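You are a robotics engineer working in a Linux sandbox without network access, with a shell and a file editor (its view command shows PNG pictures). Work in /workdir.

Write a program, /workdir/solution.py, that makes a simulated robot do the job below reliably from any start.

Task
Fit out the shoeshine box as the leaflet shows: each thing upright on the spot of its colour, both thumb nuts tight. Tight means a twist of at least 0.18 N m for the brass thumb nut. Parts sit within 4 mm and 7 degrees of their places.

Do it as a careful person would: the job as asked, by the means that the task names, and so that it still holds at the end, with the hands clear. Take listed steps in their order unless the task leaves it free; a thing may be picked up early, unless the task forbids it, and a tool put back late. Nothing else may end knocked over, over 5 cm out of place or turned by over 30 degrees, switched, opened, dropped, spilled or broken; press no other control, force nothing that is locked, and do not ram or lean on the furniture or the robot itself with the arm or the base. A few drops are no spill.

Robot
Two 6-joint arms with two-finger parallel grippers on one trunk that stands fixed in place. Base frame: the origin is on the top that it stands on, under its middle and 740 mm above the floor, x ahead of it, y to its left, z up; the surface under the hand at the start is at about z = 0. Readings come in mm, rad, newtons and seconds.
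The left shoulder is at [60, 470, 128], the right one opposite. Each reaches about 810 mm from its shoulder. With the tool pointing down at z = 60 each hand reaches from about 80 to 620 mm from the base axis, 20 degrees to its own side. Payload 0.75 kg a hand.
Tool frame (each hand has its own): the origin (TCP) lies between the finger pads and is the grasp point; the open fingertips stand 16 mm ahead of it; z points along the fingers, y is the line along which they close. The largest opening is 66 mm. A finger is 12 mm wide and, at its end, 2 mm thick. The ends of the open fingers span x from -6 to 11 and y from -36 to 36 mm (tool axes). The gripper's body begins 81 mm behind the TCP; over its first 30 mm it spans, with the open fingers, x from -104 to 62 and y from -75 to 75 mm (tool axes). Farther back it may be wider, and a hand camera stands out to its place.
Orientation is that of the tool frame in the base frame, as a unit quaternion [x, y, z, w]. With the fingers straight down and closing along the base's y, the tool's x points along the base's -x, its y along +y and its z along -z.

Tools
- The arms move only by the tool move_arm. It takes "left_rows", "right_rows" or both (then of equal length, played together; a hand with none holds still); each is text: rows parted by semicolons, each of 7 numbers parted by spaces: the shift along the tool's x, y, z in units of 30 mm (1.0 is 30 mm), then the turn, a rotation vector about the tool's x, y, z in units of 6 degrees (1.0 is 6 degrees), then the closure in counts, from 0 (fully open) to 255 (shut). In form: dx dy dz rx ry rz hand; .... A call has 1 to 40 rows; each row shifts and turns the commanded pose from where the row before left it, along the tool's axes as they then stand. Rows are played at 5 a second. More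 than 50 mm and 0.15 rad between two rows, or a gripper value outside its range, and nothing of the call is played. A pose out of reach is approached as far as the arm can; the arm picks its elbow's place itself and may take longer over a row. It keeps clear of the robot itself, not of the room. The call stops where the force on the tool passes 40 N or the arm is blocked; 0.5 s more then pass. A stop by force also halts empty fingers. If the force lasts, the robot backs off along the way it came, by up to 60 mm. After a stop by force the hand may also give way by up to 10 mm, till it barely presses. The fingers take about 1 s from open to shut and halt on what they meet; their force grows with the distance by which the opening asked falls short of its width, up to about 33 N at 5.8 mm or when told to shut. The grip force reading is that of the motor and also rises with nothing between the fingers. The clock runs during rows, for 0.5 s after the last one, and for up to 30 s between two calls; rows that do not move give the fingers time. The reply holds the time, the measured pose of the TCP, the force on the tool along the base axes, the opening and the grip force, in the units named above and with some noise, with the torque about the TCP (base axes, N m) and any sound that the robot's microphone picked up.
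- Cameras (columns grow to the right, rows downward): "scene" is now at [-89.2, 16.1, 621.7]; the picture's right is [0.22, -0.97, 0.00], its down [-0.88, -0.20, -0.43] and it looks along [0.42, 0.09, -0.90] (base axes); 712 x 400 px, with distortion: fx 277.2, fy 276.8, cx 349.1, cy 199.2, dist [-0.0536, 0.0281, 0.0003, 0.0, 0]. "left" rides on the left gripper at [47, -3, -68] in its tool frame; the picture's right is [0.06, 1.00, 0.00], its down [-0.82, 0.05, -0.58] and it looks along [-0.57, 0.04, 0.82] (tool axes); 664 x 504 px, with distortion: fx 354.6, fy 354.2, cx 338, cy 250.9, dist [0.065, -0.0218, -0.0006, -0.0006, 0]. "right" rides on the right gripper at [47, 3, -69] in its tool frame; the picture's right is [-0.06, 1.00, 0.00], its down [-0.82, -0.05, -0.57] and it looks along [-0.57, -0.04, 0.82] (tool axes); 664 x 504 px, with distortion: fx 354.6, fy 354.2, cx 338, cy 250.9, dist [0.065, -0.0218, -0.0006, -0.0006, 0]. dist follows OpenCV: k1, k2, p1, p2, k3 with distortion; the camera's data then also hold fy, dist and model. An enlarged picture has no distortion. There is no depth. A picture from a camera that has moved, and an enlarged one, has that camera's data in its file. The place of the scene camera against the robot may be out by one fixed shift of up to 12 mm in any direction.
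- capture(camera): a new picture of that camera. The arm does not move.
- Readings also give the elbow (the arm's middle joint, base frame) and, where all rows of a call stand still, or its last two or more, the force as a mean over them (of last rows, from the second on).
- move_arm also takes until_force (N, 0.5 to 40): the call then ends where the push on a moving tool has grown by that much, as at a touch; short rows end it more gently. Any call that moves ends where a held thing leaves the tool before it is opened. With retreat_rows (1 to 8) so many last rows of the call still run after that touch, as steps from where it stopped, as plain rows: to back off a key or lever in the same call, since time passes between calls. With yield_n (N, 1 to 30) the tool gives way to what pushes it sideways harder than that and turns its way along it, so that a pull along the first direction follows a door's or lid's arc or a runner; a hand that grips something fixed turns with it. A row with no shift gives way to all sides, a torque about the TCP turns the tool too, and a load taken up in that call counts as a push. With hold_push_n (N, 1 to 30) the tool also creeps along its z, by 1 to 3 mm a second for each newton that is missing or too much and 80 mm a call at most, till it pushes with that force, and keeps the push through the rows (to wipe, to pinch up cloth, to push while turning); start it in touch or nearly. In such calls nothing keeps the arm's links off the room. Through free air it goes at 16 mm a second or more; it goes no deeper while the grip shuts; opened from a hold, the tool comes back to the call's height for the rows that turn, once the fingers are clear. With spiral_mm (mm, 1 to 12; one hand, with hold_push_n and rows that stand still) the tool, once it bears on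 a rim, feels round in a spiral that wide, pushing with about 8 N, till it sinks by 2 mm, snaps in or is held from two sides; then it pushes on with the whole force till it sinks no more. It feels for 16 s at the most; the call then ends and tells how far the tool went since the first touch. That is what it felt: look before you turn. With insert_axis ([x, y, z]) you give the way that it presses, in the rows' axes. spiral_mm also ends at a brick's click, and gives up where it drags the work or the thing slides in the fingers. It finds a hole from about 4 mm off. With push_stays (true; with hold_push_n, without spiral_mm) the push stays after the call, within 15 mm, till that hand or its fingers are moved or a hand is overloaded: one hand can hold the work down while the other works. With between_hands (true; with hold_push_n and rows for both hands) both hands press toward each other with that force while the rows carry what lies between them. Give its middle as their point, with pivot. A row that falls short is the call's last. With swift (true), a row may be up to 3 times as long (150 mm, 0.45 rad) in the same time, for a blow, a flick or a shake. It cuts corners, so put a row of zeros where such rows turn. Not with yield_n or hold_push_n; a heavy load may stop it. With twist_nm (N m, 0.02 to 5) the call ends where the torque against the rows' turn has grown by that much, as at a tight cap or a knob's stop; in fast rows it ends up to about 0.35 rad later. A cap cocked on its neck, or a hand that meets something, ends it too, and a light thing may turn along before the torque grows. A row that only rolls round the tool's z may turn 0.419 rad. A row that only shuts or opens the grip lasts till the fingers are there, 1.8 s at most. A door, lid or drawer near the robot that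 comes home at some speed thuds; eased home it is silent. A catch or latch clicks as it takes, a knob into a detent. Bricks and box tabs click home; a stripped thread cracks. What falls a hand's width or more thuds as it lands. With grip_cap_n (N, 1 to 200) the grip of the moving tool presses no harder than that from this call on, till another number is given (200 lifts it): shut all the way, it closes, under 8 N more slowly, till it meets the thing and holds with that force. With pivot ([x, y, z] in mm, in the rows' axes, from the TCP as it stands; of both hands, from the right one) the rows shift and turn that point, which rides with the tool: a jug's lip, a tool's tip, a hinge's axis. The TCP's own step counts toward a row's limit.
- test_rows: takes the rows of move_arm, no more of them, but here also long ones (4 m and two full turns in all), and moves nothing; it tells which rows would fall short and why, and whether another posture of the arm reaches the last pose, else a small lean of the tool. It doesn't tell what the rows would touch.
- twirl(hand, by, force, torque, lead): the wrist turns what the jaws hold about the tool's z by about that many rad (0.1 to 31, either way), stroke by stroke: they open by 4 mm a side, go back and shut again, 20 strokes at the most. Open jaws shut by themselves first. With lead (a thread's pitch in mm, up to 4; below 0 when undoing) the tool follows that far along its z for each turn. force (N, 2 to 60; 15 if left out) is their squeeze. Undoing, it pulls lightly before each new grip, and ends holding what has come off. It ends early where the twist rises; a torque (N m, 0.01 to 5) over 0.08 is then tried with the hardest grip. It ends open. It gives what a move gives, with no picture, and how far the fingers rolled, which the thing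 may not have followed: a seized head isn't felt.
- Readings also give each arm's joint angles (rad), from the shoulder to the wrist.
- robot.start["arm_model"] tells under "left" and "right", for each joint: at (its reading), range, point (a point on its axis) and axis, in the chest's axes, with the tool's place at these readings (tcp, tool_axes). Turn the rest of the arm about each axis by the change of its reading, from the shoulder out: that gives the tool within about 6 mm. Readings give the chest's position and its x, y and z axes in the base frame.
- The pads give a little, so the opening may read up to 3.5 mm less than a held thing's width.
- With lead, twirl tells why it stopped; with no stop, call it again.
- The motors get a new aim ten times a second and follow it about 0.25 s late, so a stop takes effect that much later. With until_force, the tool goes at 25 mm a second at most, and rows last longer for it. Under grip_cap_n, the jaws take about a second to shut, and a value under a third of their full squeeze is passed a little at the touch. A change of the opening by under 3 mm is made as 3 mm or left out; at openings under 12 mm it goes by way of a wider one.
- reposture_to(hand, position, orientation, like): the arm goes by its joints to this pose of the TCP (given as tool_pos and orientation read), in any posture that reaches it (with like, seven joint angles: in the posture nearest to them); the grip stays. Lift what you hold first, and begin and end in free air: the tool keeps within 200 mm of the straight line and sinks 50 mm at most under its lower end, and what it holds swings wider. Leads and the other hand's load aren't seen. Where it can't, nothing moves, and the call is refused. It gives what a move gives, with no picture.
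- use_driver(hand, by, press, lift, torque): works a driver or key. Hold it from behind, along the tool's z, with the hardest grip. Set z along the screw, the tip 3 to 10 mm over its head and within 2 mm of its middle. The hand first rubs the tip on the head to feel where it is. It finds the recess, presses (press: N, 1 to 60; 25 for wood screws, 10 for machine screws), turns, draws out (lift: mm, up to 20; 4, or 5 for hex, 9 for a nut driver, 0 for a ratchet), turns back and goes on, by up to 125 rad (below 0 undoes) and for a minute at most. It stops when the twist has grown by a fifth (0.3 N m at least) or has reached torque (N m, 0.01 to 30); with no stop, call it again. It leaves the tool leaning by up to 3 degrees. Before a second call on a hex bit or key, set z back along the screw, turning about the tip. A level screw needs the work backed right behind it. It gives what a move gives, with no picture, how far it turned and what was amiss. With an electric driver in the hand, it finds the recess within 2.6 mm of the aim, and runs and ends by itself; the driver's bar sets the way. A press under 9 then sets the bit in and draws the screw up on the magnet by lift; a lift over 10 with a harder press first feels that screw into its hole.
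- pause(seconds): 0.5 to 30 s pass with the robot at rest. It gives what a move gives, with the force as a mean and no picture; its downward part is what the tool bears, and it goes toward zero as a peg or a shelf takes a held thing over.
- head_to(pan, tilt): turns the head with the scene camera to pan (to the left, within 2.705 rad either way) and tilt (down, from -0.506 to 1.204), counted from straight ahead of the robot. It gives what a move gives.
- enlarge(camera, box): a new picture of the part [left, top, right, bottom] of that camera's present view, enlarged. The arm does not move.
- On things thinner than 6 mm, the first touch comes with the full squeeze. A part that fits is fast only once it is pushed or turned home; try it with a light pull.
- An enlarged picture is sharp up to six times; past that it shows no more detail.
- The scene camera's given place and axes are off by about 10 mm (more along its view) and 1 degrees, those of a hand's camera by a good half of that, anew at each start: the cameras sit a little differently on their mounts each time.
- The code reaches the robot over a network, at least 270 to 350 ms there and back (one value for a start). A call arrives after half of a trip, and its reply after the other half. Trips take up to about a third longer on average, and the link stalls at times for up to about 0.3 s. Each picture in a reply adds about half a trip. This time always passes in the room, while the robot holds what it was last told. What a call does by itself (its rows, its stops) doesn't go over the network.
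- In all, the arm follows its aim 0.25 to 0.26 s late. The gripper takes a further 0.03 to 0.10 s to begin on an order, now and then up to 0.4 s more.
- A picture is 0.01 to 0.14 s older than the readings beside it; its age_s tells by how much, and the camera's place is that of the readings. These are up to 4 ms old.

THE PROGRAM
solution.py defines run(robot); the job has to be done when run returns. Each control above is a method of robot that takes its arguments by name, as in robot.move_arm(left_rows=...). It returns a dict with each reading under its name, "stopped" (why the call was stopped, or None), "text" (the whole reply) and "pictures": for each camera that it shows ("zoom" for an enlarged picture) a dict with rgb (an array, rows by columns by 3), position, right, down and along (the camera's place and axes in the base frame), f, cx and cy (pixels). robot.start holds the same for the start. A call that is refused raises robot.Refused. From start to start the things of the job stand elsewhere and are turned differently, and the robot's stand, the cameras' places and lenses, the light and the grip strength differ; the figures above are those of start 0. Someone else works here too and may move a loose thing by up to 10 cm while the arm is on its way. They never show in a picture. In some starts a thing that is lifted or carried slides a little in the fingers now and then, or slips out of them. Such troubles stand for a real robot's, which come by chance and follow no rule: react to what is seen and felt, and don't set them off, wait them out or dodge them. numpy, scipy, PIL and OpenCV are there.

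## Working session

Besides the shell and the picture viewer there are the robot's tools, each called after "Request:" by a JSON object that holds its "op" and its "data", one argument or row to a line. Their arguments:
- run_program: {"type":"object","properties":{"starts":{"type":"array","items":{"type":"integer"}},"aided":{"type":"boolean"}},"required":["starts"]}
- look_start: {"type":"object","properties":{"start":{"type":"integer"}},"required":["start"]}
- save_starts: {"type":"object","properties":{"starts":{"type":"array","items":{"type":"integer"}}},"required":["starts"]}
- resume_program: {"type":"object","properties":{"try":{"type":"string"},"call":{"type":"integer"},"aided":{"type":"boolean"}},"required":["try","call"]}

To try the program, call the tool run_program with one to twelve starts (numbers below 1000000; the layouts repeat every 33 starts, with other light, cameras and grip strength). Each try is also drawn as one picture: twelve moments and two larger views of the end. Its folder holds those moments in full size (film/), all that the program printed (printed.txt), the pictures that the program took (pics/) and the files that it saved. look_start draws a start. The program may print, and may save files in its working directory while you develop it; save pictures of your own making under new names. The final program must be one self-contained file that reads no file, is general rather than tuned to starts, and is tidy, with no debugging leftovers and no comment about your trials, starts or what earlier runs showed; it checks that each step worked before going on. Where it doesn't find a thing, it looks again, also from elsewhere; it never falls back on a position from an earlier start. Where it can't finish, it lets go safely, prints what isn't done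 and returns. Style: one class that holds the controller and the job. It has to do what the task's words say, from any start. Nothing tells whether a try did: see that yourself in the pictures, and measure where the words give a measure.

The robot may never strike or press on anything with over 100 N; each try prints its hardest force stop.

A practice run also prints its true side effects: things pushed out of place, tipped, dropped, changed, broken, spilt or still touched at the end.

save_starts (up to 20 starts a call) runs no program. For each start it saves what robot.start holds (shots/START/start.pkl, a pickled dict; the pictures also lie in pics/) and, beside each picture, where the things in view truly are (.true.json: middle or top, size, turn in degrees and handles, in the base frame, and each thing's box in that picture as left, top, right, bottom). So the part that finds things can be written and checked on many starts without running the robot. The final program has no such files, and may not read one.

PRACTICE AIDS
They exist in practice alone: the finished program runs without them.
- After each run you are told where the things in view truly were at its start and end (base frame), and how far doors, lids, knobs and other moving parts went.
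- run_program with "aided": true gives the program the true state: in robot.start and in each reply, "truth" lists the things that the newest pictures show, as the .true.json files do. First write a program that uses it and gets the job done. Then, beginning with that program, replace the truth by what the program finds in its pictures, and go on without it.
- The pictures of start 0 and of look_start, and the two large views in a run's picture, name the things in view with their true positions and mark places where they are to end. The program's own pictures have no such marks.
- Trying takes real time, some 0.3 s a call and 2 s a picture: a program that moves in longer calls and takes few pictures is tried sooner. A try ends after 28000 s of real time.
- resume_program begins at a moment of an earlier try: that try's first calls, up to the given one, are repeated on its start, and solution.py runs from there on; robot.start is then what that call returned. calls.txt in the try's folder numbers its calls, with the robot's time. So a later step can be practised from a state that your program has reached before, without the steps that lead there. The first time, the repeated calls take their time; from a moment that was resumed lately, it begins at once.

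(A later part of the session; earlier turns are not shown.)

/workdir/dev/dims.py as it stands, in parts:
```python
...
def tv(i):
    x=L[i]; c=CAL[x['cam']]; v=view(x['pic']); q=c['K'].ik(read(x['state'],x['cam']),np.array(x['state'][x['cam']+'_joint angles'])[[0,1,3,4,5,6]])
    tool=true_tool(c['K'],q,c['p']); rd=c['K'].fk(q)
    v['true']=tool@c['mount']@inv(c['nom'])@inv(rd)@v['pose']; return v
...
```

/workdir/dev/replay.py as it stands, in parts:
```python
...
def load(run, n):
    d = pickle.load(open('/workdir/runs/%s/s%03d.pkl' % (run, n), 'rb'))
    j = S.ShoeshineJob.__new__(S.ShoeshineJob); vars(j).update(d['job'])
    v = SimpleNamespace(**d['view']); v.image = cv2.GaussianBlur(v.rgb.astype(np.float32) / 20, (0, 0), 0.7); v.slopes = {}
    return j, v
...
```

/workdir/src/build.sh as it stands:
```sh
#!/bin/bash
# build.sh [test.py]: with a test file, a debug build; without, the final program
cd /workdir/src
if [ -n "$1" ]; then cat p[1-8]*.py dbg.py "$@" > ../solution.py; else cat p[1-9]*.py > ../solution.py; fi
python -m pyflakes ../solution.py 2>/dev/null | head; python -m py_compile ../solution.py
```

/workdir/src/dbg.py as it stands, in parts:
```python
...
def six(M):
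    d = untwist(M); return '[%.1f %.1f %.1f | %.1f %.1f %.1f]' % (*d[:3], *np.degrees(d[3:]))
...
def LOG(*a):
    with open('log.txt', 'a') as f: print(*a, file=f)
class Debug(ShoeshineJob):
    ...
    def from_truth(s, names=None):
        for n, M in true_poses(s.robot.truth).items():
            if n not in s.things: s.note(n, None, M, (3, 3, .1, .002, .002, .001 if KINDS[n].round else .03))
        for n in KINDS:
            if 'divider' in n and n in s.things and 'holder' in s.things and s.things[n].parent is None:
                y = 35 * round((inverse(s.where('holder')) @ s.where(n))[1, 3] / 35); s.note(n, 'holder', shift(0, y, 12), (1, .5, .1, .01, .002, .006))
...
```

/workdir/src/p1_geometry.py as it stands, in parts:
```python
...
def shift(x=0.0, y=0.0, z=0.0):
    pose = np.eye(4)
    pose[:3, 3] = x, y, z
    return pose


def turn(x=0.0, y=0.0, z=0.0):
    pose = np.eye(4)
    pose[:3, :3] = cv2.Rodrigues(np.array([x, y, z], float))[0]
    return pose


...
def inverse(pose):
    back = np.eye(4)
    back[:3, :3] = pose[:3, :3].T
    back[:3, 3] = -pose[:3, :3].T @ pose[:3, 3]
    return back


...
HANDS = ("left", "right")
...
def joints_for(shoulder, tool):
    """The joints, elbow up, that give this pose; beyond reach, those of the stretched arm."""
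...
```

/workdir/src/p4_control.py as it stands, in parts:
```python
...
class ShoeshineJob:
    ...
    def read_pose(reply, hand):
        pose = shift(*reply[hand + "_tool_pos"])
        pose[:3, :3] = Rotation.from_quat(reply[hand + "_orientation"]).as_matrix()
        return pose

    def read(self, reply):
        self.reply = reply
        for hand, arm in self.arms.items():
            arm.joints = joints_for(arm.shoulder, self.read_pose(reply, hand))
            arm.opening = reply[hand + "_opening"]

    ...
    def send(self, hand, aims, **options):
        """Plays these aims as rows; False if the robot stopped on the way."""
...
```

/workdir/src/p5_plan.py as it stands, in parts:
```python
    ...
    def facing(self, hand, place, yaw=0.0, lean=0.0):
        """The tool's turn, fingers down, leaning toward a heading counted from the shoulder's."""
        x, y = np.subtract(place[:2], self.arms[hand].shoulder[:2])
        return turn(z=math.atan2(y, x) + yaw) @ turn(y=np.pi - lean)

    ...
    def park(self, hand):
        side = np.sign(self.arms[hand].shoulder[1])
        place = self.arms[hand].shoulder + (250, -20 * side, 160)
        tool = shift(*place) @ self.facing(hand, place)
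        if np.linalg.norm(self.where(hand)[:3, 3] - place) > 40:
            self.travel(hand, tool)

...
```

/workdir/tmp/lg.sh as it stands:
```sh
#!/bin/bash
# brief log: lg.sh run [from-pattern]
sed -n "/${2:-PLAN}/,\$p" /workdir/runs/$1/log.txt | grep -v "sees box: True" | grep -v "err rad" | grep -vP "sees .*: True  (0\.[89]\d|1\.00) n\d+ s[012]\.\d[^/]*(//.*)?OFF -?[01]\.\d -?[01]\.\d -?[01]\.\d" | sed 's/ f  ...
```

View /workdir/tmp/a.png

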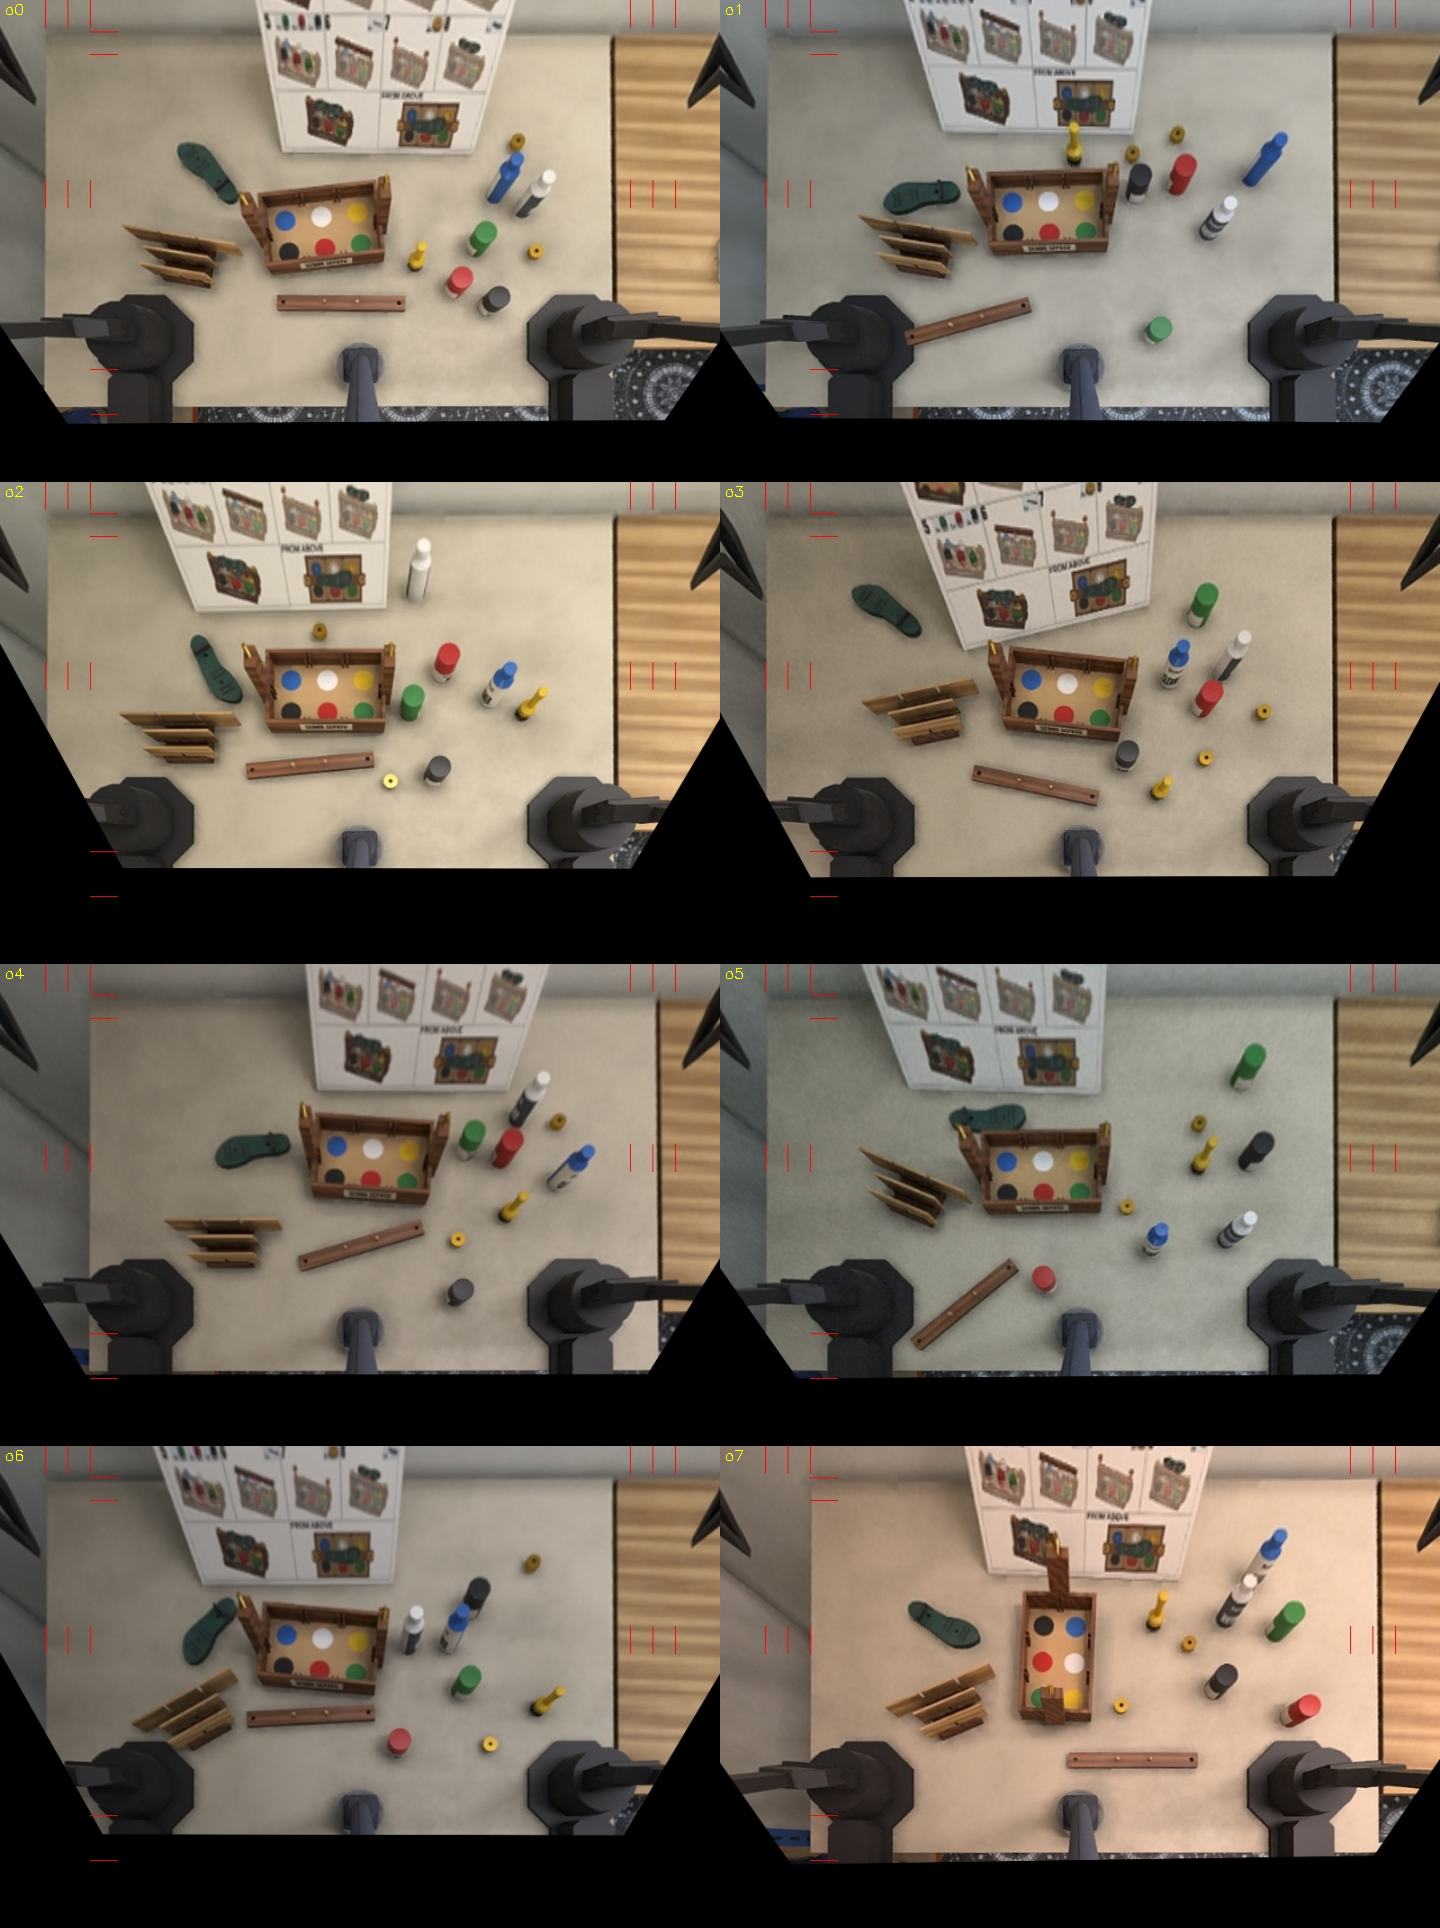

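```bash
cd /workdir; tmp/lg.sh 027_start0 "PLAN green" | tail -95
```

```text
 524 lower False 120.7/174.9(-2) 120.7/174.8(3) 120.7/174.8(2)
TROUBLE 524 the fingers met something at the nut 1
== 527 PLAN nut 2 right cost 2.2 direct False grasp [0.3 0.1 19.8 | -23.5 178.5 0.0]
 530 right sees nut 2: None OFF 0.0 0.0 0.0
531 move_arm STOP stopped in row 5 (right hand): the force on the tool passed its limit at 47 N (the readings are from after the stop); the commanded pose is now the measured one stops so far: 1, the 
TROUBLE 531 the right hand was stopped: stopped in row 5 (right hand): the force on the tool passed its limit at 47 N (the readings are from after the stop); the commanded pose is now the measured one
== 533 PLAN nut 2 right cost 2.2 direct False grasp [0.3 0.1 19.8 | -23.5 178.5 0.0]
 540 align 3.8/1.4(2) 0.4/-2.9(0) 0.6/-1.1(0)
 543 lower True 0.6/19.0(0) 0.6/9.8(1) 1.2/3.3(2) 1.5/0.4(2)
 544 opening 0.0 -> 26.9 force 32.9
 in hand [-3.5 -1.0 3.8 | -0.0 -1.2 14.6] opening 26.9
 in hand [-3.6 -1.1 3.9 | -0.0 -1.2 14.6] opening 26.9
 551 align 0.8/-0.0(1)
 553 lower True 0.8/10.0(1) 0.5/4.1(2) 0.2/0.6(2)
 in hand [-3.5 -1.0 3.9 | -0.0 -1.2 14.6] opening 26.9
 561 lower False 0.8/8.5(2) 0.3/3.5(2) 0.1/1.1(2) 0.3/0.9(4) 0.3/0.9(7) 0.2/0.9(11) 1.2/0.6(14) 1.3/0.6(16)
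 562 opening 37.5 -> 37.6 force 0.3
== 565 PLAN nut 2 right cost 11.6 direct False grasp [-5.0 -1.3 21.8 | -21.0 159.3 3.6]
 572 align 4.1/2.4(1) 1.6/-2.6(0) 1.0/-0.9(1)
 575 lower True 1.0/19.2(1) 1.7/10.9(2) 1.1/3.9(3) 1.8/-1.6(1)
 576 opening 0.0 -> 26.9 force 33.3
 in hand [-4.5 -1.2 3.8 | 2.6 -19.6 14.7] opening 26.9
 580 right sees nut 2: True 0.96 n73 s3.2 [-0.7 -0.2 -0.9 | -1.0 3.2 0.0] OFF -2.1 -0.8 1.2
 in hand [-4.0 -1.1 4.4 | 3.1 -23.0 14.6] opening 26.9
 582 align 0.3/-2.0(1)
 584 lower True 0.3/8.0(1) 0.7/3.4(1) 1.0/0.7(1)
 585 right sees nut 2: True 0.98 n73 s0.3 OFF -2.7 -1.0 1.1
 in hand [-4.0 -1.1 4.5 | 3.1 -23.1 14.6] opening 26.9
 591 lower False 1.3/8.1(1) 1.7/3.0(1) 1.0/1.1(5) 1.2/1.1(5) 1.2/1.1(6) 1.3/1.1(9) 1.4/1.1(9)
 592 opening 37.5 -> 37.7 force 0.0
TROUBLE 595 no hand can bring the nut 2 to its place
== 598 PLAN nut 2 left cost 0.6 direct True grasp [-0.3 -0.1 19.8 | 178.5 23.5 -0.0]
 603 align 0.8/1.7(2)
 606 lower True 0.8/21.8(2) 0.9/8.2(2) 1.1/2.2(1) 0.5/0.6(2)
 607 opening 0.0 -> 26.9 force 33.2
 in hand [5.0 1.2 4.3 | -0.4 -0.3 -164.8] opening 26.9
 611 left sees nut 2: True 0.99 n88 s4.8 [0.7 0.1 -1.4 | 1.1 -4.1 0.0] // 0.99 n88 s1.1 [0.6 0.0 -1.6 | 1.1 -4.1 0.0] OFF -1.5 0.3 0.0
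 in hand [4.8 1.2 5.5 | -6.5 -1.0 -164.7] opening 26.9
 613 align 0.3/0.9(1)
 in hand [4.8 1.2 5.4 | -6.5 -1.1 -164.7] opening 26.9
 618 left sees nut 2: True 0.96 n86 s0.2 OFF -2.2 0.3 0.4
 in hand [4.8 1.2 5.4 | -6.6 -1.1 -164.7] opening 26.9
 gate 13 height 9.9 [-0.2, -1.5, 1.6]
 620 opening 44.0 -> 44.9 force 0.0
 623 align 0.7/1.5(2)
 624 opening 0.0 -> 28.9 force 33.4
 627 opening 44.0 -> 44.9 force 0.2
 630 align 1.2/2.1(2)
 631 opening 0.0 -> 27.8 force 33.2
 634 opening 44.0 -> 44.9 force 0.0
 637 align 1.3/0.6(2)
 638 opening 0.0 -> 27.1 force 32.6
 641 opening 44.0 -> 45.0 force 0.1
 644 align 0.4/2.3(2)
 645 opening 0.0 -> 27.5 force 33.0
 648 opening 44.0 -> 45.0 force 0.0
 651 align 0.9/1.7(2)
 652 opening 0.0 -> 27.5 force 33.3
 655 opening 44.0 -> 44.1 force 0.1
 658 align 1.2/1.4(3)
 659 opening 0.0 -> 27.4 force 32.9
 662 opening 44.0 -> 45.0 force 0.0
 664 left sees nut 2: True 0.94 n98 s0.4 OFF -2.2 -0.1 0.2
 665 align 0.5/2.2(2)
 666 opening 0.0 -> 27.4 force 32.5
668 move_arm STOP stopped in row 14 (left hand): the torque grew by the amount asked; the commanded pose is now the measured one stops so far: 1, the hardest at 47 N / stopped in row 14 (left hand): t
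 669 opening 44.0 -> 45.0 force 0.0
 671 left sees nut 2: True 0.88 n97 s0.3 // 0.88 n97 s0.3 [-0.0 -0.0 0.2 | 0.0 0.0 0.0] OFF -2.1 -0.2 0.3
 673 align 1.5/3.1(3) 0.5/0.4(1)
 674 opening 0.0 -> 27.9 force 32.0
 twist [-0.05, 0.05, 0.23] height 0.657288577272567 -0.029059233261194084
678 move_arm STOP stopped in row 2 (left hand): the torque grew by the amount asked; the commanded pose is now the measured one stops so far: 1, the hardest at 47 N / stopped in row 2 (left hand): the
 679 opening 44.0 -> 44.7 force 0.0
 682 align 0.7/1.7(2)
 683 opening 0.0 -> 27.3 force 33.3
 twist [-0.1, 0.15, 0.44] height 0.6883520672122074 -0.06731476124234348
 687 opening 44.0 -> 44.5 force 0.0
 690 left sees nut 2: True 0.98 n56 s1.4 OFF -2.4 -0.2 0.3
DONE nut 2 [-125.8 -0.1 134.7 | -0.1 0.1 0.0]
== 690 PLAN footrest left cost 0.6 direct True grasp [-10.4 0.0 19.8 | 0.0 180.0 -0.0]
 692 left sees footrest: True 0.99 n248 s1.1 OFF -2.8 -0.4 -0.2 yaw 0.2
 694 left sees footrest: True 0.98 n280 s0.7 OFF -2.9 -0.7 -0.1 yaw 0.2
 696 align 1.8/-0.8(1) 1.4/0.1(2)
 700 lower True 1.4/25.7(2) 2.7/15.3(2) 0.8/4.0(1) 0.7/2.1(2) 0.3/-0.4(1)
 701 opening 0.0 -> 43.1 force 32.7
 703 left sees footrest: True 0.97 n554 s5.1 [1.9 3.6 -0.2 | -0.2 -0.2 0.3] // 0.97 n553 s4.0 [1.9 3.6 -0.2 | -0.1 -0.2 0.3] OFF -2.4 -0.3 -0.3 yaw 0.3
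 in hand [-15.9 -2.9 3.7 | 0.0 0.2 -0.6] opening 43.1
 in hand [-15.9 -2.9 3.7 | -0.0 0.2 -0.6] opening 43.1
 711 align 1.8/2.7(1) 0.4/3.3(1) 1.4/5.1(0) 0.8/2.8(2) 0.7/2.2(1)
 in hand [-15.9 -2.9 3.7 | -0.1 0.1 -0.7] opening 43.0
 in hand [-15.9 -2.9 3.8 | -0.1 0.1 -0.8] opening 43.0
 gate 11 height 4.6 [0.7, -2.2, 0.0]
 723 lower False 0.6/1.8(0) 0.5/0.7(4) 0.5/0.7(10) 0.6/0.8(10) 0.5/0.7(13) 0.8/0.8(16)
 724 opening 51.0 -> 52.0 force 0.1
DONE footrest [-0.2 0.6 135.1 | 0.2 0.2 -0.1]
```

```bash
cd /workdir; tmp/lg.sh 027_start0 "PLAN black" | sed -n '1,/^TROUBLE 524/p' | tail -80; cat runs/027_start0/printed.txt | head -40
```

```text
== 343 PLAN black jar right cost 1.9 direct True grasp [5.0 -5.0 58.7 | -145.2 60.1 51.4]
 346 right sees black jar: True 0.74 n76 s1.8 [0.7 -0.0 0.5 | -0.0 -0.1 0.0] OFF 0.2 -0.6 -0.1
 348 right sees black jar: True 0.79 n82 s1.4 // 0.78 n82 s0.8 [0.7 -0.8 0.3 | -0.0 -0.0 -0.0] OFF -0.3 -1.3 -0.0
 350 align 1.9/2.5(3) 0.4/0.3(3)
TROUBLE 355 the right arm cannot reach
== 358 PLAN black jar right cost 1.9 direct True grasp [5.0 -5.0 58.7 | -145.2 60.1 51.4]
 360 right sees black jar: True 0.75 n67 s1.4 OFF 0.3 -0.8 -0.2
 368 align 1.2/5.6(2) 0.9/6.0(2) 0.2/5.2(2) 0.2/5.7(4) 0.6/5.7(3) 0.4/4.9(3)
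TROUBLE 372 the right arm cannot reach
== 375 PLAN black jar right cost 2.2 direct True grasp [5.0 -5.0 58.7 | -145.2 60.1 51.4]
 377 right sees black jar: True 0.72 n64 s1.1 OFF 0.2 -0.9 -0.2
 385 align 1.5/15.2(3) 0.3/14.8(4) 0.8/14.9(3) 0.6/14.9(2) 1.0/15.0(2) 0.9/14.6(2)
TROUBLE 388 the right arm cannot reach
== 391 PLAN bar left cost 0.1 direct True grasp [3.6 0.0 18.8 | 0.0 180.0 0.0]
 393 left sees bar: True 0.94 n156 s3.4 [-0.3 -0.8 0.9 | -0.1 -0.2 -0.3] OFF -0.8 0.5 -0.4 yaw -0.3
 395 left sees bar: True 1.00 n193 s3.3 [-1.5 -0.1 1.2 | -0.0 -0.1 -0.0] OFF -0.9 2.1 0.3 yaw -0.3
 398 align 5.2/2.7(2) 1.1/-2.9(1) 1.5/-1.1(0)
 402 lower True 1.5/26.9(0) 1.6/17.7(2) 2.1/6.5(2) 0.9/2.4(3) 1.2/-2.5(1)
 403 opening 0.0 -> 31.0 force 32.6
 in hand [-2.0 0.0 0.7 | -0.5 1.4 -0.2] opening 31.0
 in hand [-2.2 0.1 0.8 | -0.3 1.4 -0.2] opening 31.0
 408 scene sees bar: True 0.99 n281 s4.2 [1.2 0.2 0.4 | -0.7 0.2 0.0] OFF -0.9 0.6 0.2 yaw 0.3
 414 align 2.5/-0.6(1) 1.1/6.0(2) 1.0/3.0(1) 1.3/3.4(0) 0.7/4.0(2) 0.9/0.8(2)
 in hand [-3.1 0.1 0.6 | 0.3 1.3 -0.2] opening 31.0
 in hand [-3.2 0.1 0.6 | 0.2 1.3 -0.2] opening 31.0
 gate 25 height 20.1 [0.6, -2.6, 1.3]
 425 lower True 0.6/6.3(1) 0.5/1.0(2) 0.5/0.6(12) 0.8/0.4(14) 0.7/0.1(15)
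 426 opening 40.0 -> 41.0 force 0.1
DONE bar [-0.2 0.4 122.2 | -1.6 0.1 -0.0]
== 429 PLAN nut 1 right cost 2.2 direct False grasp [-0.1 0.3 19.8 | -155.9 90.0 0.0]
 440 align 1.8/14.7(2) 0.5/13.6(2) 1.0/13.8(2) 0.6/14.4(2) 0.7/13.5(2) 0.8/13.2(3)
 444 lower True 0.8/33.2(3) 1.1/20.5(3) 0.5/7.6(2) 0.9/2.2(3) 1.0/-0.5(3)
 445 opening 0.0 -> 26.9 force 32.8
 in hand [1.8 -3.0 3.2 | 0.8 -0.1 119.6] opening 26.9
 in hand [1.8 -3.0 3.2 | 0.9 -0.3 119.6] opening 26.9
 456 align 3.5/12.2(0) 3.4/12.9(1) 3.7/11.6(0) 3.8/9.5(-1) 3.8/10.6(0) 4.1/11.3(1)
 459 lower True 4.1/21.3(1) 4.1/11.6(2) 4.1/3.9(2) 3.7/0.2(1)
 in hand [1.9 -3.0 3.2 | 0.9 -0.3 119.6] opening 26.9
 462 lower True 2.9/7.8(1) 3.5/2.9(2) 3.5/0.3(6)
 463 opening 37.5 -> 38.0 force 0.1
== 466 PLAN nut 1 right cost 9.3 direct False grasp [-0.1 0.3 19.8 | -155.9 90.0 0.0]
 476 align 4.3/14.4(2) 3.5/11.3(1) 3.2/10.6(1) 3.4/11.7(1) 4.1/11.1(0) 3.2/11.1(1)
 480 lower True 3.2/31.1(1) 2.7/22.5(2) 3.0/9.5(3) 3.6/1.1(2) 4.1/-2.1(1)
 481 opening 0.0 -> 26.9 force 33.3
 483 right sees nut 1: True 0.91 n82 s3.0 [-2.3 -1.5 -0.3 | -0.2 -0.4 0.0] OFF -1.3 -0.1 0.2
 in hand [2.5 -4.2 2.1 | 0.4 0.1 119.9] opening 26.9
 in hand [2.5 -4.2 2.1 | 0.4 -0.0 119.9] opening 26.9
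 492 align 6.1/11.7(-0) 5.4/11.8(1) 5.9/12.0(0) 6.0/10.1(1) 5.8/10.6(1) 5.8/9.1(-0)
 495 lower True 5.8/19.1(-0) 5.9/11.3(1) 5.9/3.7(1) 5.9/-0.2(1)
 in hand [2.6 -4.2 2.1 | 0.4 -0.0 119.9] opening 26.9
 502 lower False 5.6/7.8(1) 6.0/2.2(1) 6.1/1.0(6) 6.0/0.9(11) 6.0/0.7(12) 5.8/0.6(12) 5.9/0.6(14)
 503 opening 37.5 -> 37.8 force 0.0
TROUBLE 506 no hand can bring the nut 1 to its place
TROUBLE 509 no hand can bring the nut 1 to its place
== 512 PLAN nut 1 right cost 2.2 direct False grasp [-0.1 0.3 19.8 | -155.9 90.0 0.0]
 522 align 120.7/154.7(-4) 120.6/154.7(-3) 120.7/154.8(-3) 120.7/154.8(-2) 120.7/154.8(-3) 120.7/154.8(-2)
 524 lower False 120.7/174.9(-2) 120.7/174.8(3) 120.7/174.8(2)
TROUBLE 524 the fingers met something at the nut 1
282 the green jar is not under the hand
355 the right arm cannot reach
372 the right arm cannot reach
388 the right arm cannot reach
506 no hand can bring the nut 1 to its place
509 no hand can bring the nut 1 to its place
524 the fingers met something at the nut 1
531 the right hand was stopped: stopped in row 5 (right hand): the force on the tool passed its limit at 47 N (the readings are from after the stop); the commanded pose is now the measured one
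595 no hand can bring the nut 2 to its place
```

```bash
cd /workdir; cat > src/t6.py <<'E'
def run(robot):
    j = Debug(robot); j.robot.truth = j.robot.start['truth']; j.from_truth()
    for h in HANDS: j.park(h)
    hand = 'right'; arm = j.arms[hand]
    def show(tag):
        extra = ' / '.join(l for l in j.reply['text'].split('\n') if not l.startswith(('left_', 'right_', 'chest', 'head', 'time')))
        LOG(tag, 't %.1f' % j.reply['time'], 'read-aim', six(inverse(arm.aim) @ j.read_pose(j.reply, hand)), 'aim', arm.aim[:3, 3], joints_for(arm.shoulder, arm.aim), extra[:300])
    show('park'); LOG(j.reply.keys())
    home = arm.aim.copy()
    d = np.array([0.8, 0.6, 0])
    def at(r, z, lean):
        p = arm.shoulder * (1, 1, 0) + r * d + (0, 0, z); return shift(*p) @ j.facing(hand, p, 0, lean)
    for lean in (0, 0.4, -0.3):
        j.send(hand, [at(260, 260, lean)]); j.send(hand, [at(260, 130, lean)]); show('start %.1f' % lean)
        for r in (230, 210, 195, 180, 165, 150):
            j.send(hand, [at(r, 130, lean)] * 2); show(' r %d' % r)
        j.send(hand, [at(260, 130, lean)] * 2); show('back'); j.send(hand, [at(260, 260, lean), home, home]); show('home')
        try:
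            j.read(robot.reposture_to(hand=hand, position=home[:3, 3].tolist(), orientation=Rotation.from_matrix(home[:3, :3]).as_quat().tolist(), like=j.reply[hand + '_joint angles']))
            arm.aim = home.copy(); show('repostured'); j.send(hand, [home] * 2); show('held')
        except Exception as e: LOG('refused', e)
    far = shift(560, -400, 420) @ turn(y=np.pi)
    j.send(hand, [far] * 2); show('far'); j.send(hand, [shift(60, 0, 40) @ far] * 2); show('farther'); j.send(hand, [home] * 2); show('home')
E
src/build.sh t6.py
```

```text
(no output)
```

Request:
{"op": "run_program", "data": {
  "starts": [0],
  "aided": true
}}

```text
start 0: the program ran to its end; ended at 71 s after 41 calls; force stops 0; side effects: none; picture: runs/028_start0/film.png
truly, at the start (base frame, mm): shoeshine box middle [297.0, 81.0, 74.0], turned -83.0 degrees; long divider middle [266.0, 369.0, 34.0], turned -100.0 degrees; short divider middle [197.0, 380.0, 34.0], turned -100.0 degrees; short divider middle [231.0, 374.0, 34.0], turned -100.0 degrees; blue cleaner bottle middle [386.0, -298.0, 48.0], turned 89.0 degrees; white whitener bottle middle [352.0, -358.0, 48.0], turned -14.0 degrees; yellow dauber brush middle [231.0, -120.0, 39.0], turned 125.0 degrees; black cream jar middle [139.0, -281.0, 28.0], turned -74.0 degrees; red cream jar middle [179.0, -206.0, 28.0], turned 151.0 degrees; green cream jar middle [271.0, -255.0, 28.0], turned 126.0 degrees; bridge bar middle [144.0, 42.0, 12.0], turned -90.0 degrees; green footrest middle [433.0, 331.0, 11.0], turned 42.0 degrees; brass thumb nut middle [255.0, -382.0, 8.0], turned -102.0 degrees; brass thumb nut middle [495.0, -344.0, 8.0], turned 14.0 degrees; leaflet middle [573.0, -40.0, 133.0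], turned -91.0 degrees; wooden divider holder middle [231.0, 374.0, 13.0], turned -100.0 degrees
truly, at the end (base frame, mm): shoeshine box middle [297.0, 81.0, 74.0], turned -83.0 degrees; long divider middle [266.0, 369.0, 34.0], turned -100.0 degrees; short divider middle [197.0, 380.0, 34.0], turned -100.0 degrees; short divider middle [231.0, 374.0, 34.0], turned -100.0 degrees; blue cleaner bottle middle [386.0, -298.0, 48.0], turned 89.0 degrees; white whitener bottle middle [352.0, -358.0, 48.0], turned -14.0 degrees; yellow dauber brush middle [231.0, -120.0, 39.0], turned 125.0 degrees; black cream jar middle [139.0, -281.0, 28.0], turned -74.0 degrees; red cream jar middle [179.0, -206.0, 28.0], turned 151.0 degrees; green cream jar middle [271.0, -255.0, 28.0], turned 126.0 degrees; bridge bar middle [144.0, 42.0, 12.0], turned -90.0 degrees; green footrest middle [433.0, 331.0, 11.0], turned 42.0 degrees; brass thumb nut middle [255.0, -382.0, 8.0], turned -102.0 degrees; brass thumb nut middle [495.0, -344.0, 8.0], turned 14.0 degrees; wooden divider holder middle [231.0, 374.0, 13.0], turned -100.0 degrees
```

```bash
cd /workdir; cat runs/028_start0/log.txt | cut -c1-420
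```

```text
park t 12.0 read-aim [-1.1 -0.6 1.5 | -0.6 0.2 0.2] aim [ 310.1 -450.1  288. ] [ 0.08 -0.14  1.52  0.    1.76  0.  ] right joints allow a turn about the tool's z of: [2.967, -2.967]
dict_keys(['stopped', 'text', 'time', 'left_tool_pos', 'left_orientation', 'left_contact_force', 'left_mean force', 'left_moment', 'left_opening', 'left_grip_force', 'left_joint angles', 'left_elbow', 'right_tool_pos', 'right_orientation', 'right_contact_force', 'right_mean force', 'right_moment', 'right_opening', 'right_grip_force', 'right_joint angles', 'right_elbow', "right joints allow a turn about the tool's z o
start 0.0 t 15.4 read-aim [0.3 0.3 -4.0 | -0.4 -0.6 0.3] aim [ 268.1 -314.1  130. ] [ 0.64 -0.07  1.99  0.    1.22 -0.  ] right joints allow a turn about the tool's z of: [2.967, -2.967]
 r 230 t 16.7 read-aim [-0.8 0.4 0.8 | -0.4 -0.3 0.1] aim [ 244.1 -332.1  130. ] [ 0.64 -0.17  2.08  0.    1.23 -0.  ] right joints allow a turn about the tool's z of: [2.967, -2.967]
 r 210 t 18.0 read-aim [-1.6 0.4 0.1 | -0.4 -0.4 0.1] aim [ 228.1 -344.1  130. ] [ 0.64 -0.25  2.14  0.    1.25 -0.  ] right joints allow a turn about the tool's z of: [2.967, -2.967]
 r 195 t 19.3 read-aim [-1.8 0.0 0.1 | -0.4 -0.4 0.1] aim [ 216.1 -353.1  130. ] [ 0.64 -0.3   2.18  0.    1.26 -0.  ] right joints allow a turn about the tool's z of: [2.967, -2.967]
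 r 180 t 20.5 read-aim [-1.4 0.4 -0.5 | -0.4 -0.5 0.1] aim [ 204.1 -362.1  130. ] [ 0.64 -0.36  2.22  0.    1.29 -0.  ] right joints allow a turn about the tool's z of: [2.967, -2.967]
 r 165 t 21.8 read-aim [-1.6 0.3 -1.2 | -0.4 -0.6 0.1] aim [ 192.1 -371.1  130. ] [ 0.64 -0.42  2.25  0.    1.31 -0.  ] right joints allow a turn about the tool's z of: [2.967, -2.967]
 r 150 t 23.0 read-aim [-1.1 0.3 -1.7 | -0.4 -0.6 0.1] aim [ 180.1 -380.1  130. ] [ 0.64 -0.48  2.29  0.    1.34 -0.  ] right joints allow a turn about the tool's z of: [2.967, -2.967]
back t 24.7 read-aim [2.6 0.9 0.7 | -0.4 0.0 0.1] aim [ 268.1 -314.1  130. ] [ 0.64 -0.07  1.99  0.    1.22 -0.  ] right joints allow a turn about the tool's z of: [2.967, -2.967]
home t 27.4 read-aim [1.9 -0.3 0.3 | -0.7 -0.0 -0.1] aim [ 310.1 -450.1  288. ] [ 0.08 -0.14  1.52  0.    1.76  0.  ] right joints allow a turn about the tool's z of: [2.967, -2.967]
repostured t 28.5 read-aim [0.6 -0.4 1.8 | -0.2 0.4 -0.1] aim [ 310.1 -450.1  288. ] [ 0.08 -0.14  1.52  0.    1.76  0.  ] 
held t 29.8 read-aim [0.6 -0.4 1.9 | -0.2 0.4 -0.1] aim [ 310.1 -450.1  288. ] [ 0.08 -0.14  1.52  0.    1.76  0.  ] right joints allow a turn about the tool's z of: [2.967, -2.967]
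start 0.4 t 33.2 read-aim [0.9 0.6 -0.4 | -0.2 0.2 0.0] aim [ 268.1 -314.1  130. ] [ 0.64 -0.33  2.25 -0.    0.82 -0.  ] right joints allow a turn about the tool's z of: [2.967, -2.967]
 r 230 t 34.6 read-aim [1.0 0.4 2.4 | -0.0 0.4 0.1] aim [ 244.1 -332.1  130. ] [ 0.64 -0.45  2.33 -0.    0.87 -0.  ] right joints allow a turn about the tool's z of: [2.967, -2.967]
 r 210 t 35.8 read-aim [0.7 -0.1 1.1 | -0.0 0.2 0.2] aim [ 228.1 -344.1  130. ] [ 0.64 -0.54  2.37 -0.    0.91 -0.  ] right joints allow a turn about the tool's z of: [2.967, -2.967]
 r 195 t 37.2 read-aim [0.7 -0.0 1.3 | -0.1 0.3 0.2] aim [ 216.1 -353.1  130. ] [ 0.64 -0.61  2.4  -0.    0.95 -0.  ] right joints allow a turn about the tool's z of: [2.967, -2.967]
 r 180 t 38.5 read-aim [0.5 -0.1 0.8 | -0.2 0.2 0.2] aim [ 204.1 -362.1  130. ] [ 0.64 -0.68  2.43 -0.    1.   -0.  ] right joints allow a turn about the tool's z of: [2.967, -2.967]
 r 165 t 39.7 read-aim [0.6 -0.2 1.1 | -0.1 0.0 0.1] aim [ 192.1 -371.1  130. ] [ 0.64 -0.76  2.45 -0.    1.05 -0.  ] right joints allow a turn about the tool's z of: [2.967, -2.967]
 r 150 t 41.0 read-aim [-0.4 -0.1 0.6 | -0.1 -0.0 0.2] aim [ 180.1 -380.1  130. ] [ 0.64 -0.84  2.47  0.    1.11 -0.  ] right joints allow a turn about the tool's z of: [2.967, -2.967]
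back t 42.6 read-aim [7.3 0.6 3.6 | 0.0 0.9 -0.1] aim [ 268.1 -314.1  130. ] [ 0.64 -0.33  2.25 -0.    0.82 -0.  ] right joints allow a turn about the tool's z of: [2.967, -2.967]
home t 45.3 read-aim [0.5 0.9 4.9 | -0.1 0.7 -0.1] aim [ 310.1 -450.1  288. ] [ 0.08 -0.14  1.52  0.    1.76 -0.  ] right joints allow a turn about the tool's z of: [2.967, -2.967]
repostured t 46.4 read-aim [0.5 0.7 4.8 | -0.1 0.8 -0.0] aim [ 310.1 -450.1  288. ] [ 0.08 -0.14  1.52  0.    1.76  0.  ] 
held t 47.7 read-aim [0.5 0.7 4.6 | -0.1 0.8 -0.0] aim [ 310.1 -450.1  288. ] [ 0.08 -0.14  1.52  0.    1.76  0.  ] right joints allow a turn about the tool's z of: [2.967, -2.967]
start -0.3 t 51.0 read-aim [0.4 -0.3 0.1 | 0.0 0.2 0.1] aim [ 268.1 -314.1  130. ] [ 0.64  0.13  1.82 -0.    1.49  0.  ] right joints allow a turn about the tool's z of: [2.967, -2.967]
 r 230 t 52.4 read-aim [-0.8 -0.8 5.1 | -0.0 1.1 0.0] aim [ 244.1 -332.1  130. ] [ 0.64  0.04  1.92 -0.    1.48  0.  ] right joints allow a turn about the tool's z of: [2.967, -2.967]
 r 210 t 53.7 read-aim [-0.0 -0.6 4.8 | 0.0 0.9 -0.1] aim [ 228.1 -344.1  130. ] [ 0.64 -0.03  1.99 -0.    1.48  0.  ] right joints allow a turn about the tool's z of: [2.967, -2.967]
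 r 195 t 54.9 read-aim [-1.2 -0.8 2.9 | 0.0 0.5 -0.1] aim [ 216.1 -353.1  130. ] [ 0.64 -0.08  2.03 -0.    1.49  0.  ] right joints allow a turn about the tool's z of: [2.967, -2.967]
 r 180 t 56.2 read-aim [-0.8 -0.4 3.0 | 0.1 0.5 -0.2] aim [ 204.1 -362.1  130. ] [ 0.64 -0.13  2.08 -0.    1.49  0.  ] right joints allow a turn about the tool's z of: [2.967, -2.967]
 r 165 t 57.5 read-aim [-1.2 -0.4 2.2 | 0.1 0.5 -0.2] aim [ 192.1 -371.1  130. ] [ 0.64 -0.18  2.12 -0.    1.5   0.  ] right joints allow a turn about the tool's z of: [2.967, -2.967]
 r 150 t 58.8 read-aim [-1.1 -0.4 2.4 | 0.1 0.4 -0.2] aim [ 180.1 -380.1  130. ] [ 0.64 -0.24  2.16 -0.    1.52  0.  ] right joints allow a turn about the tool's z of: [2.967, -2.967]
back t 60.5 read-aim [2.7 0.3 5.2 | 0.0 0.6 -0.2] aim [ 268.1 -314.1  130. ] [ 0.64  0.13  1.82 -0.    1.49  0.  ] right joints allow a turn about the tool's z of: [2.967, -2.967]
home t 63.1 read-aim [-0.2 0.1 5.9 | 0.2 1.5 -0.0] aim [ 310.1 -450.1  288. ] [ 0.08 -0.14  1.52  0.    1.76  0.  ] right joints allow a turn about the tool's z of: [2.967, -2.967]
repostured t 64.2 read-aim [-0.3 0.3 5.8 | 0.2 1.5 -0.0] aim [ 310.1 -450.1  288. ] [ 0.08 -0.14  1.52  0.    1.76  0.  ] 
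held t 65.4 read-aim [-0.3 0.3 5.7 | 0.2 1.4 -0.0] aim [ 310.1 -450.1  288. ] [ 0.08 -0.14  1.52  0.    1.76  0.  ] right joints allow a turn about the tool's z of: [2.967, -2.967]
far t 67.3 read-aim [100.9 -21.2 59.3 | 0.2 0.8 -1.8] aim [ 560. -400.  420.] [0.14 0.8  0.   0.   2.34 0.14] right hand out of reach, approached as far as the arm can: row 5 (row 5: joint 5 at its end (1 is at the shoulder); short by 36.0 mm and 0.017 rad) / right joints allow a turn about the tool's z of: [2.967, -3.142]
farther t 68.4 read-aim [159.9 -20.9 98.9 | 0.2 0.8 -1.8] aim [ 620. -400.  460.] [0.12 0.82 0.   0.   2.33 0.12] right hand out of reach, approached as far as the arm can: row 1 (row 1: joint 5 at its end (1 is at the shoulder); short by 35.0 mm and 0.0 rad) / right joints allow a turn about the tool's z of: [2.967, -3.142]
home t 71.2 read-aim [160.1 -16.9 95.9 | 0.1 -0.3 -2.0] aim [ 310.1 -450.1  288. ] [ 0.08 -0.14  1.52  0.    1.76  0.  ] right joints allow a turn about the tool's z of: [3.142, -2.793]
```

Request:
{"op": "save_starts", "data": {
  "starts": [33,34,35,36,37,38,39,40,41,42,43,44,45,46,47,48,49,50,51,52]
}}

```text
shots/33: start.pkl, pics/000_scene.true.json, pics/000_right.true.json, pics/000_left.true.json
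shots/34: start.pkl, pics/000_scene.true.json, pics/000_right.true.json, pics/000_left.true.json
shots/35: start.pkl, pics/000_scene.true.json, pics/000_right.true.json, pics/000_left.true.json
shots/36: start.pkl, pics/000_scene.true.json, pics/000_right.true.json, pics/000_left.true.json
shots/37: start.pkl, pics/000_scene.true.json, pics/000_right.true.json, pics/000_left.true.json
shots/38: start.pkl, pics/000_scene.true.json, pics/000_right.true.json, pics/000_left.true.json
shots/39: start.pkl, pics/000_scene.true.json, pics/000_right.true.json, pics/000_left.true.json
shots/40: start.pkl, pics/000_scene.true.json, pics/000_right.true.json, pics/000_left.true.json
shots/41: start.pkl, pics/000_scene.true.json, pics/000_right.true.json, pics/000_left.true.json
shots/42: start.pkl, pics/000_scene.true.json, pics/000_right.true.json, pics/000_left.true.json
shots/43: start.pkl, pics/000_scene.true.json, pics/000_right.true.json, pics/000_left.true.json
shots/44: start.pkl, pics/000_scene.true.json, pics/000_right.true.json, pics/000_left.true.json
shots/45: start.pkl, pics/000_scene.true.json, pics/000_right.true.json, pics/000_left.true.json
shots/46: start.pkl, pics/000_scene.true.json, pics/000_right.true.json, pics/000_left.true.json
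shots/47: start.pkl, pics/000_scene.true.json, pics/000_right.true.json, pics/000_left.true.json
shots/48: start.pkl, pics/000_scene.true.json, pics/000_right.true.json, pics/000_left.true.json
shots/49: start.pkl, pics/000_scene.true.json, pics/000_right.true.json, pics/000_left.true.json
shots/50: start.pkl, pics/000_scene.true.json, pics/000_right.true.json, pics/000_left.true.json
shots/51: start.pkl, pics/000_scene.true.json, pics/000_right.true.json, pics/000_left.true.json
shots/52: start.pkl, pics/000_scene.true.json, pics/000_right.true.json, pics/000_left.true.json
```

```bash
cd /workdir; python - <<'E'
import pickle,numpy as np,json
from scipy.spatial.transform import Rotation as R
P=[];L=[]
for s in range(53):
    st=pickle.load(open(f'shots/{s}/start.pkl','rb'))
    P.append(st['left_tool_pos']+st['right_tool_pos']+[R.from_quat(st[h+'_orientation']).as_matrix()[2,2] for h in('left','right')]+list(st['pictures']['scene']['position'])+[st['pictures']['scene']['f']])
    for t in json.load(open(f'shots/{s}/pics/000_scene.true.json'))['things']:
        if t['name']=='leaflet': L.append(t['centre']+[t['yaw']])
np.set_printoptions(precision=2,suppress=True,linewidth=200)
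P=np.array(P);print(P.min(0));print(P.max(0));L=np.array(L);print(L.min(0),L.max(0))
for s in (0,33):
    print([(t['name'][:9],t['centre'][:2]) for t in json.load(open(f'shots/{s}/pics/000_scene.true.json'))['things']])
E
```

```text
[ 276.7    2.7  203.4  263.2 -470.9  226.2   -1.    -1.   -93.8  -30.5  617.5  249.1]
[396.6 471.3 305.3 423.1 -77.4 363.4  -1.   -1.  -67.1  25.  641.5 347.7]
[ 524. -117.  133.  -93.] [636. 163. 133. -76.]
[('shoeshine', [297.0, 81.0]), ('long divi', [266.0, 369.0]), ('short div', [197.0, 380.0]), ('short div', [231.0, 374.0]), ('blue clea', [386.0, -298.0]), ('white whi', [352.0, -358.0]), ('yellow da', [231.0, -120.0]), ('black cre', [139.0, -281.0]), ('red cream', [179.0, -206.0]), ('green cre', [271.0, -255.0]), ('bridge ba', [144.0, 42.0]), ('green foo', [433.0, 331.0]), ('brass thu', [255.0, -382.0]), ('brass thu', [495.0, -344.0]), ('leaflet', [573.0, -40.0]), ('wooden di', [231.0, 374.0])]
[('shoeshine', [297.0, 81.0]), ('long divi', [266.0, 369.0]), ('short div', [197.0, 380.0]), ('short div', [231.0, 374.0]), ('blue clea', [386.0, -298.0]), ('white whi', [352.0, -358.0]), ('yellow da', [231.0, -120.0]), ('black cre', [139.0, -281.0]), ('red cream', [179.0, -207.0]), ('green cre', [271.0, -255.0]), ('bridge ba', [144.0, 42.0]), ('green foo', [433.0, 331.0]), ('brass thu', [254.0, -382.0]), ('brass thu', [495.0, -344.0]), ('leaflet', [573.0, -40.0]), ('wooden di', [231.0, 374.0])]
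```

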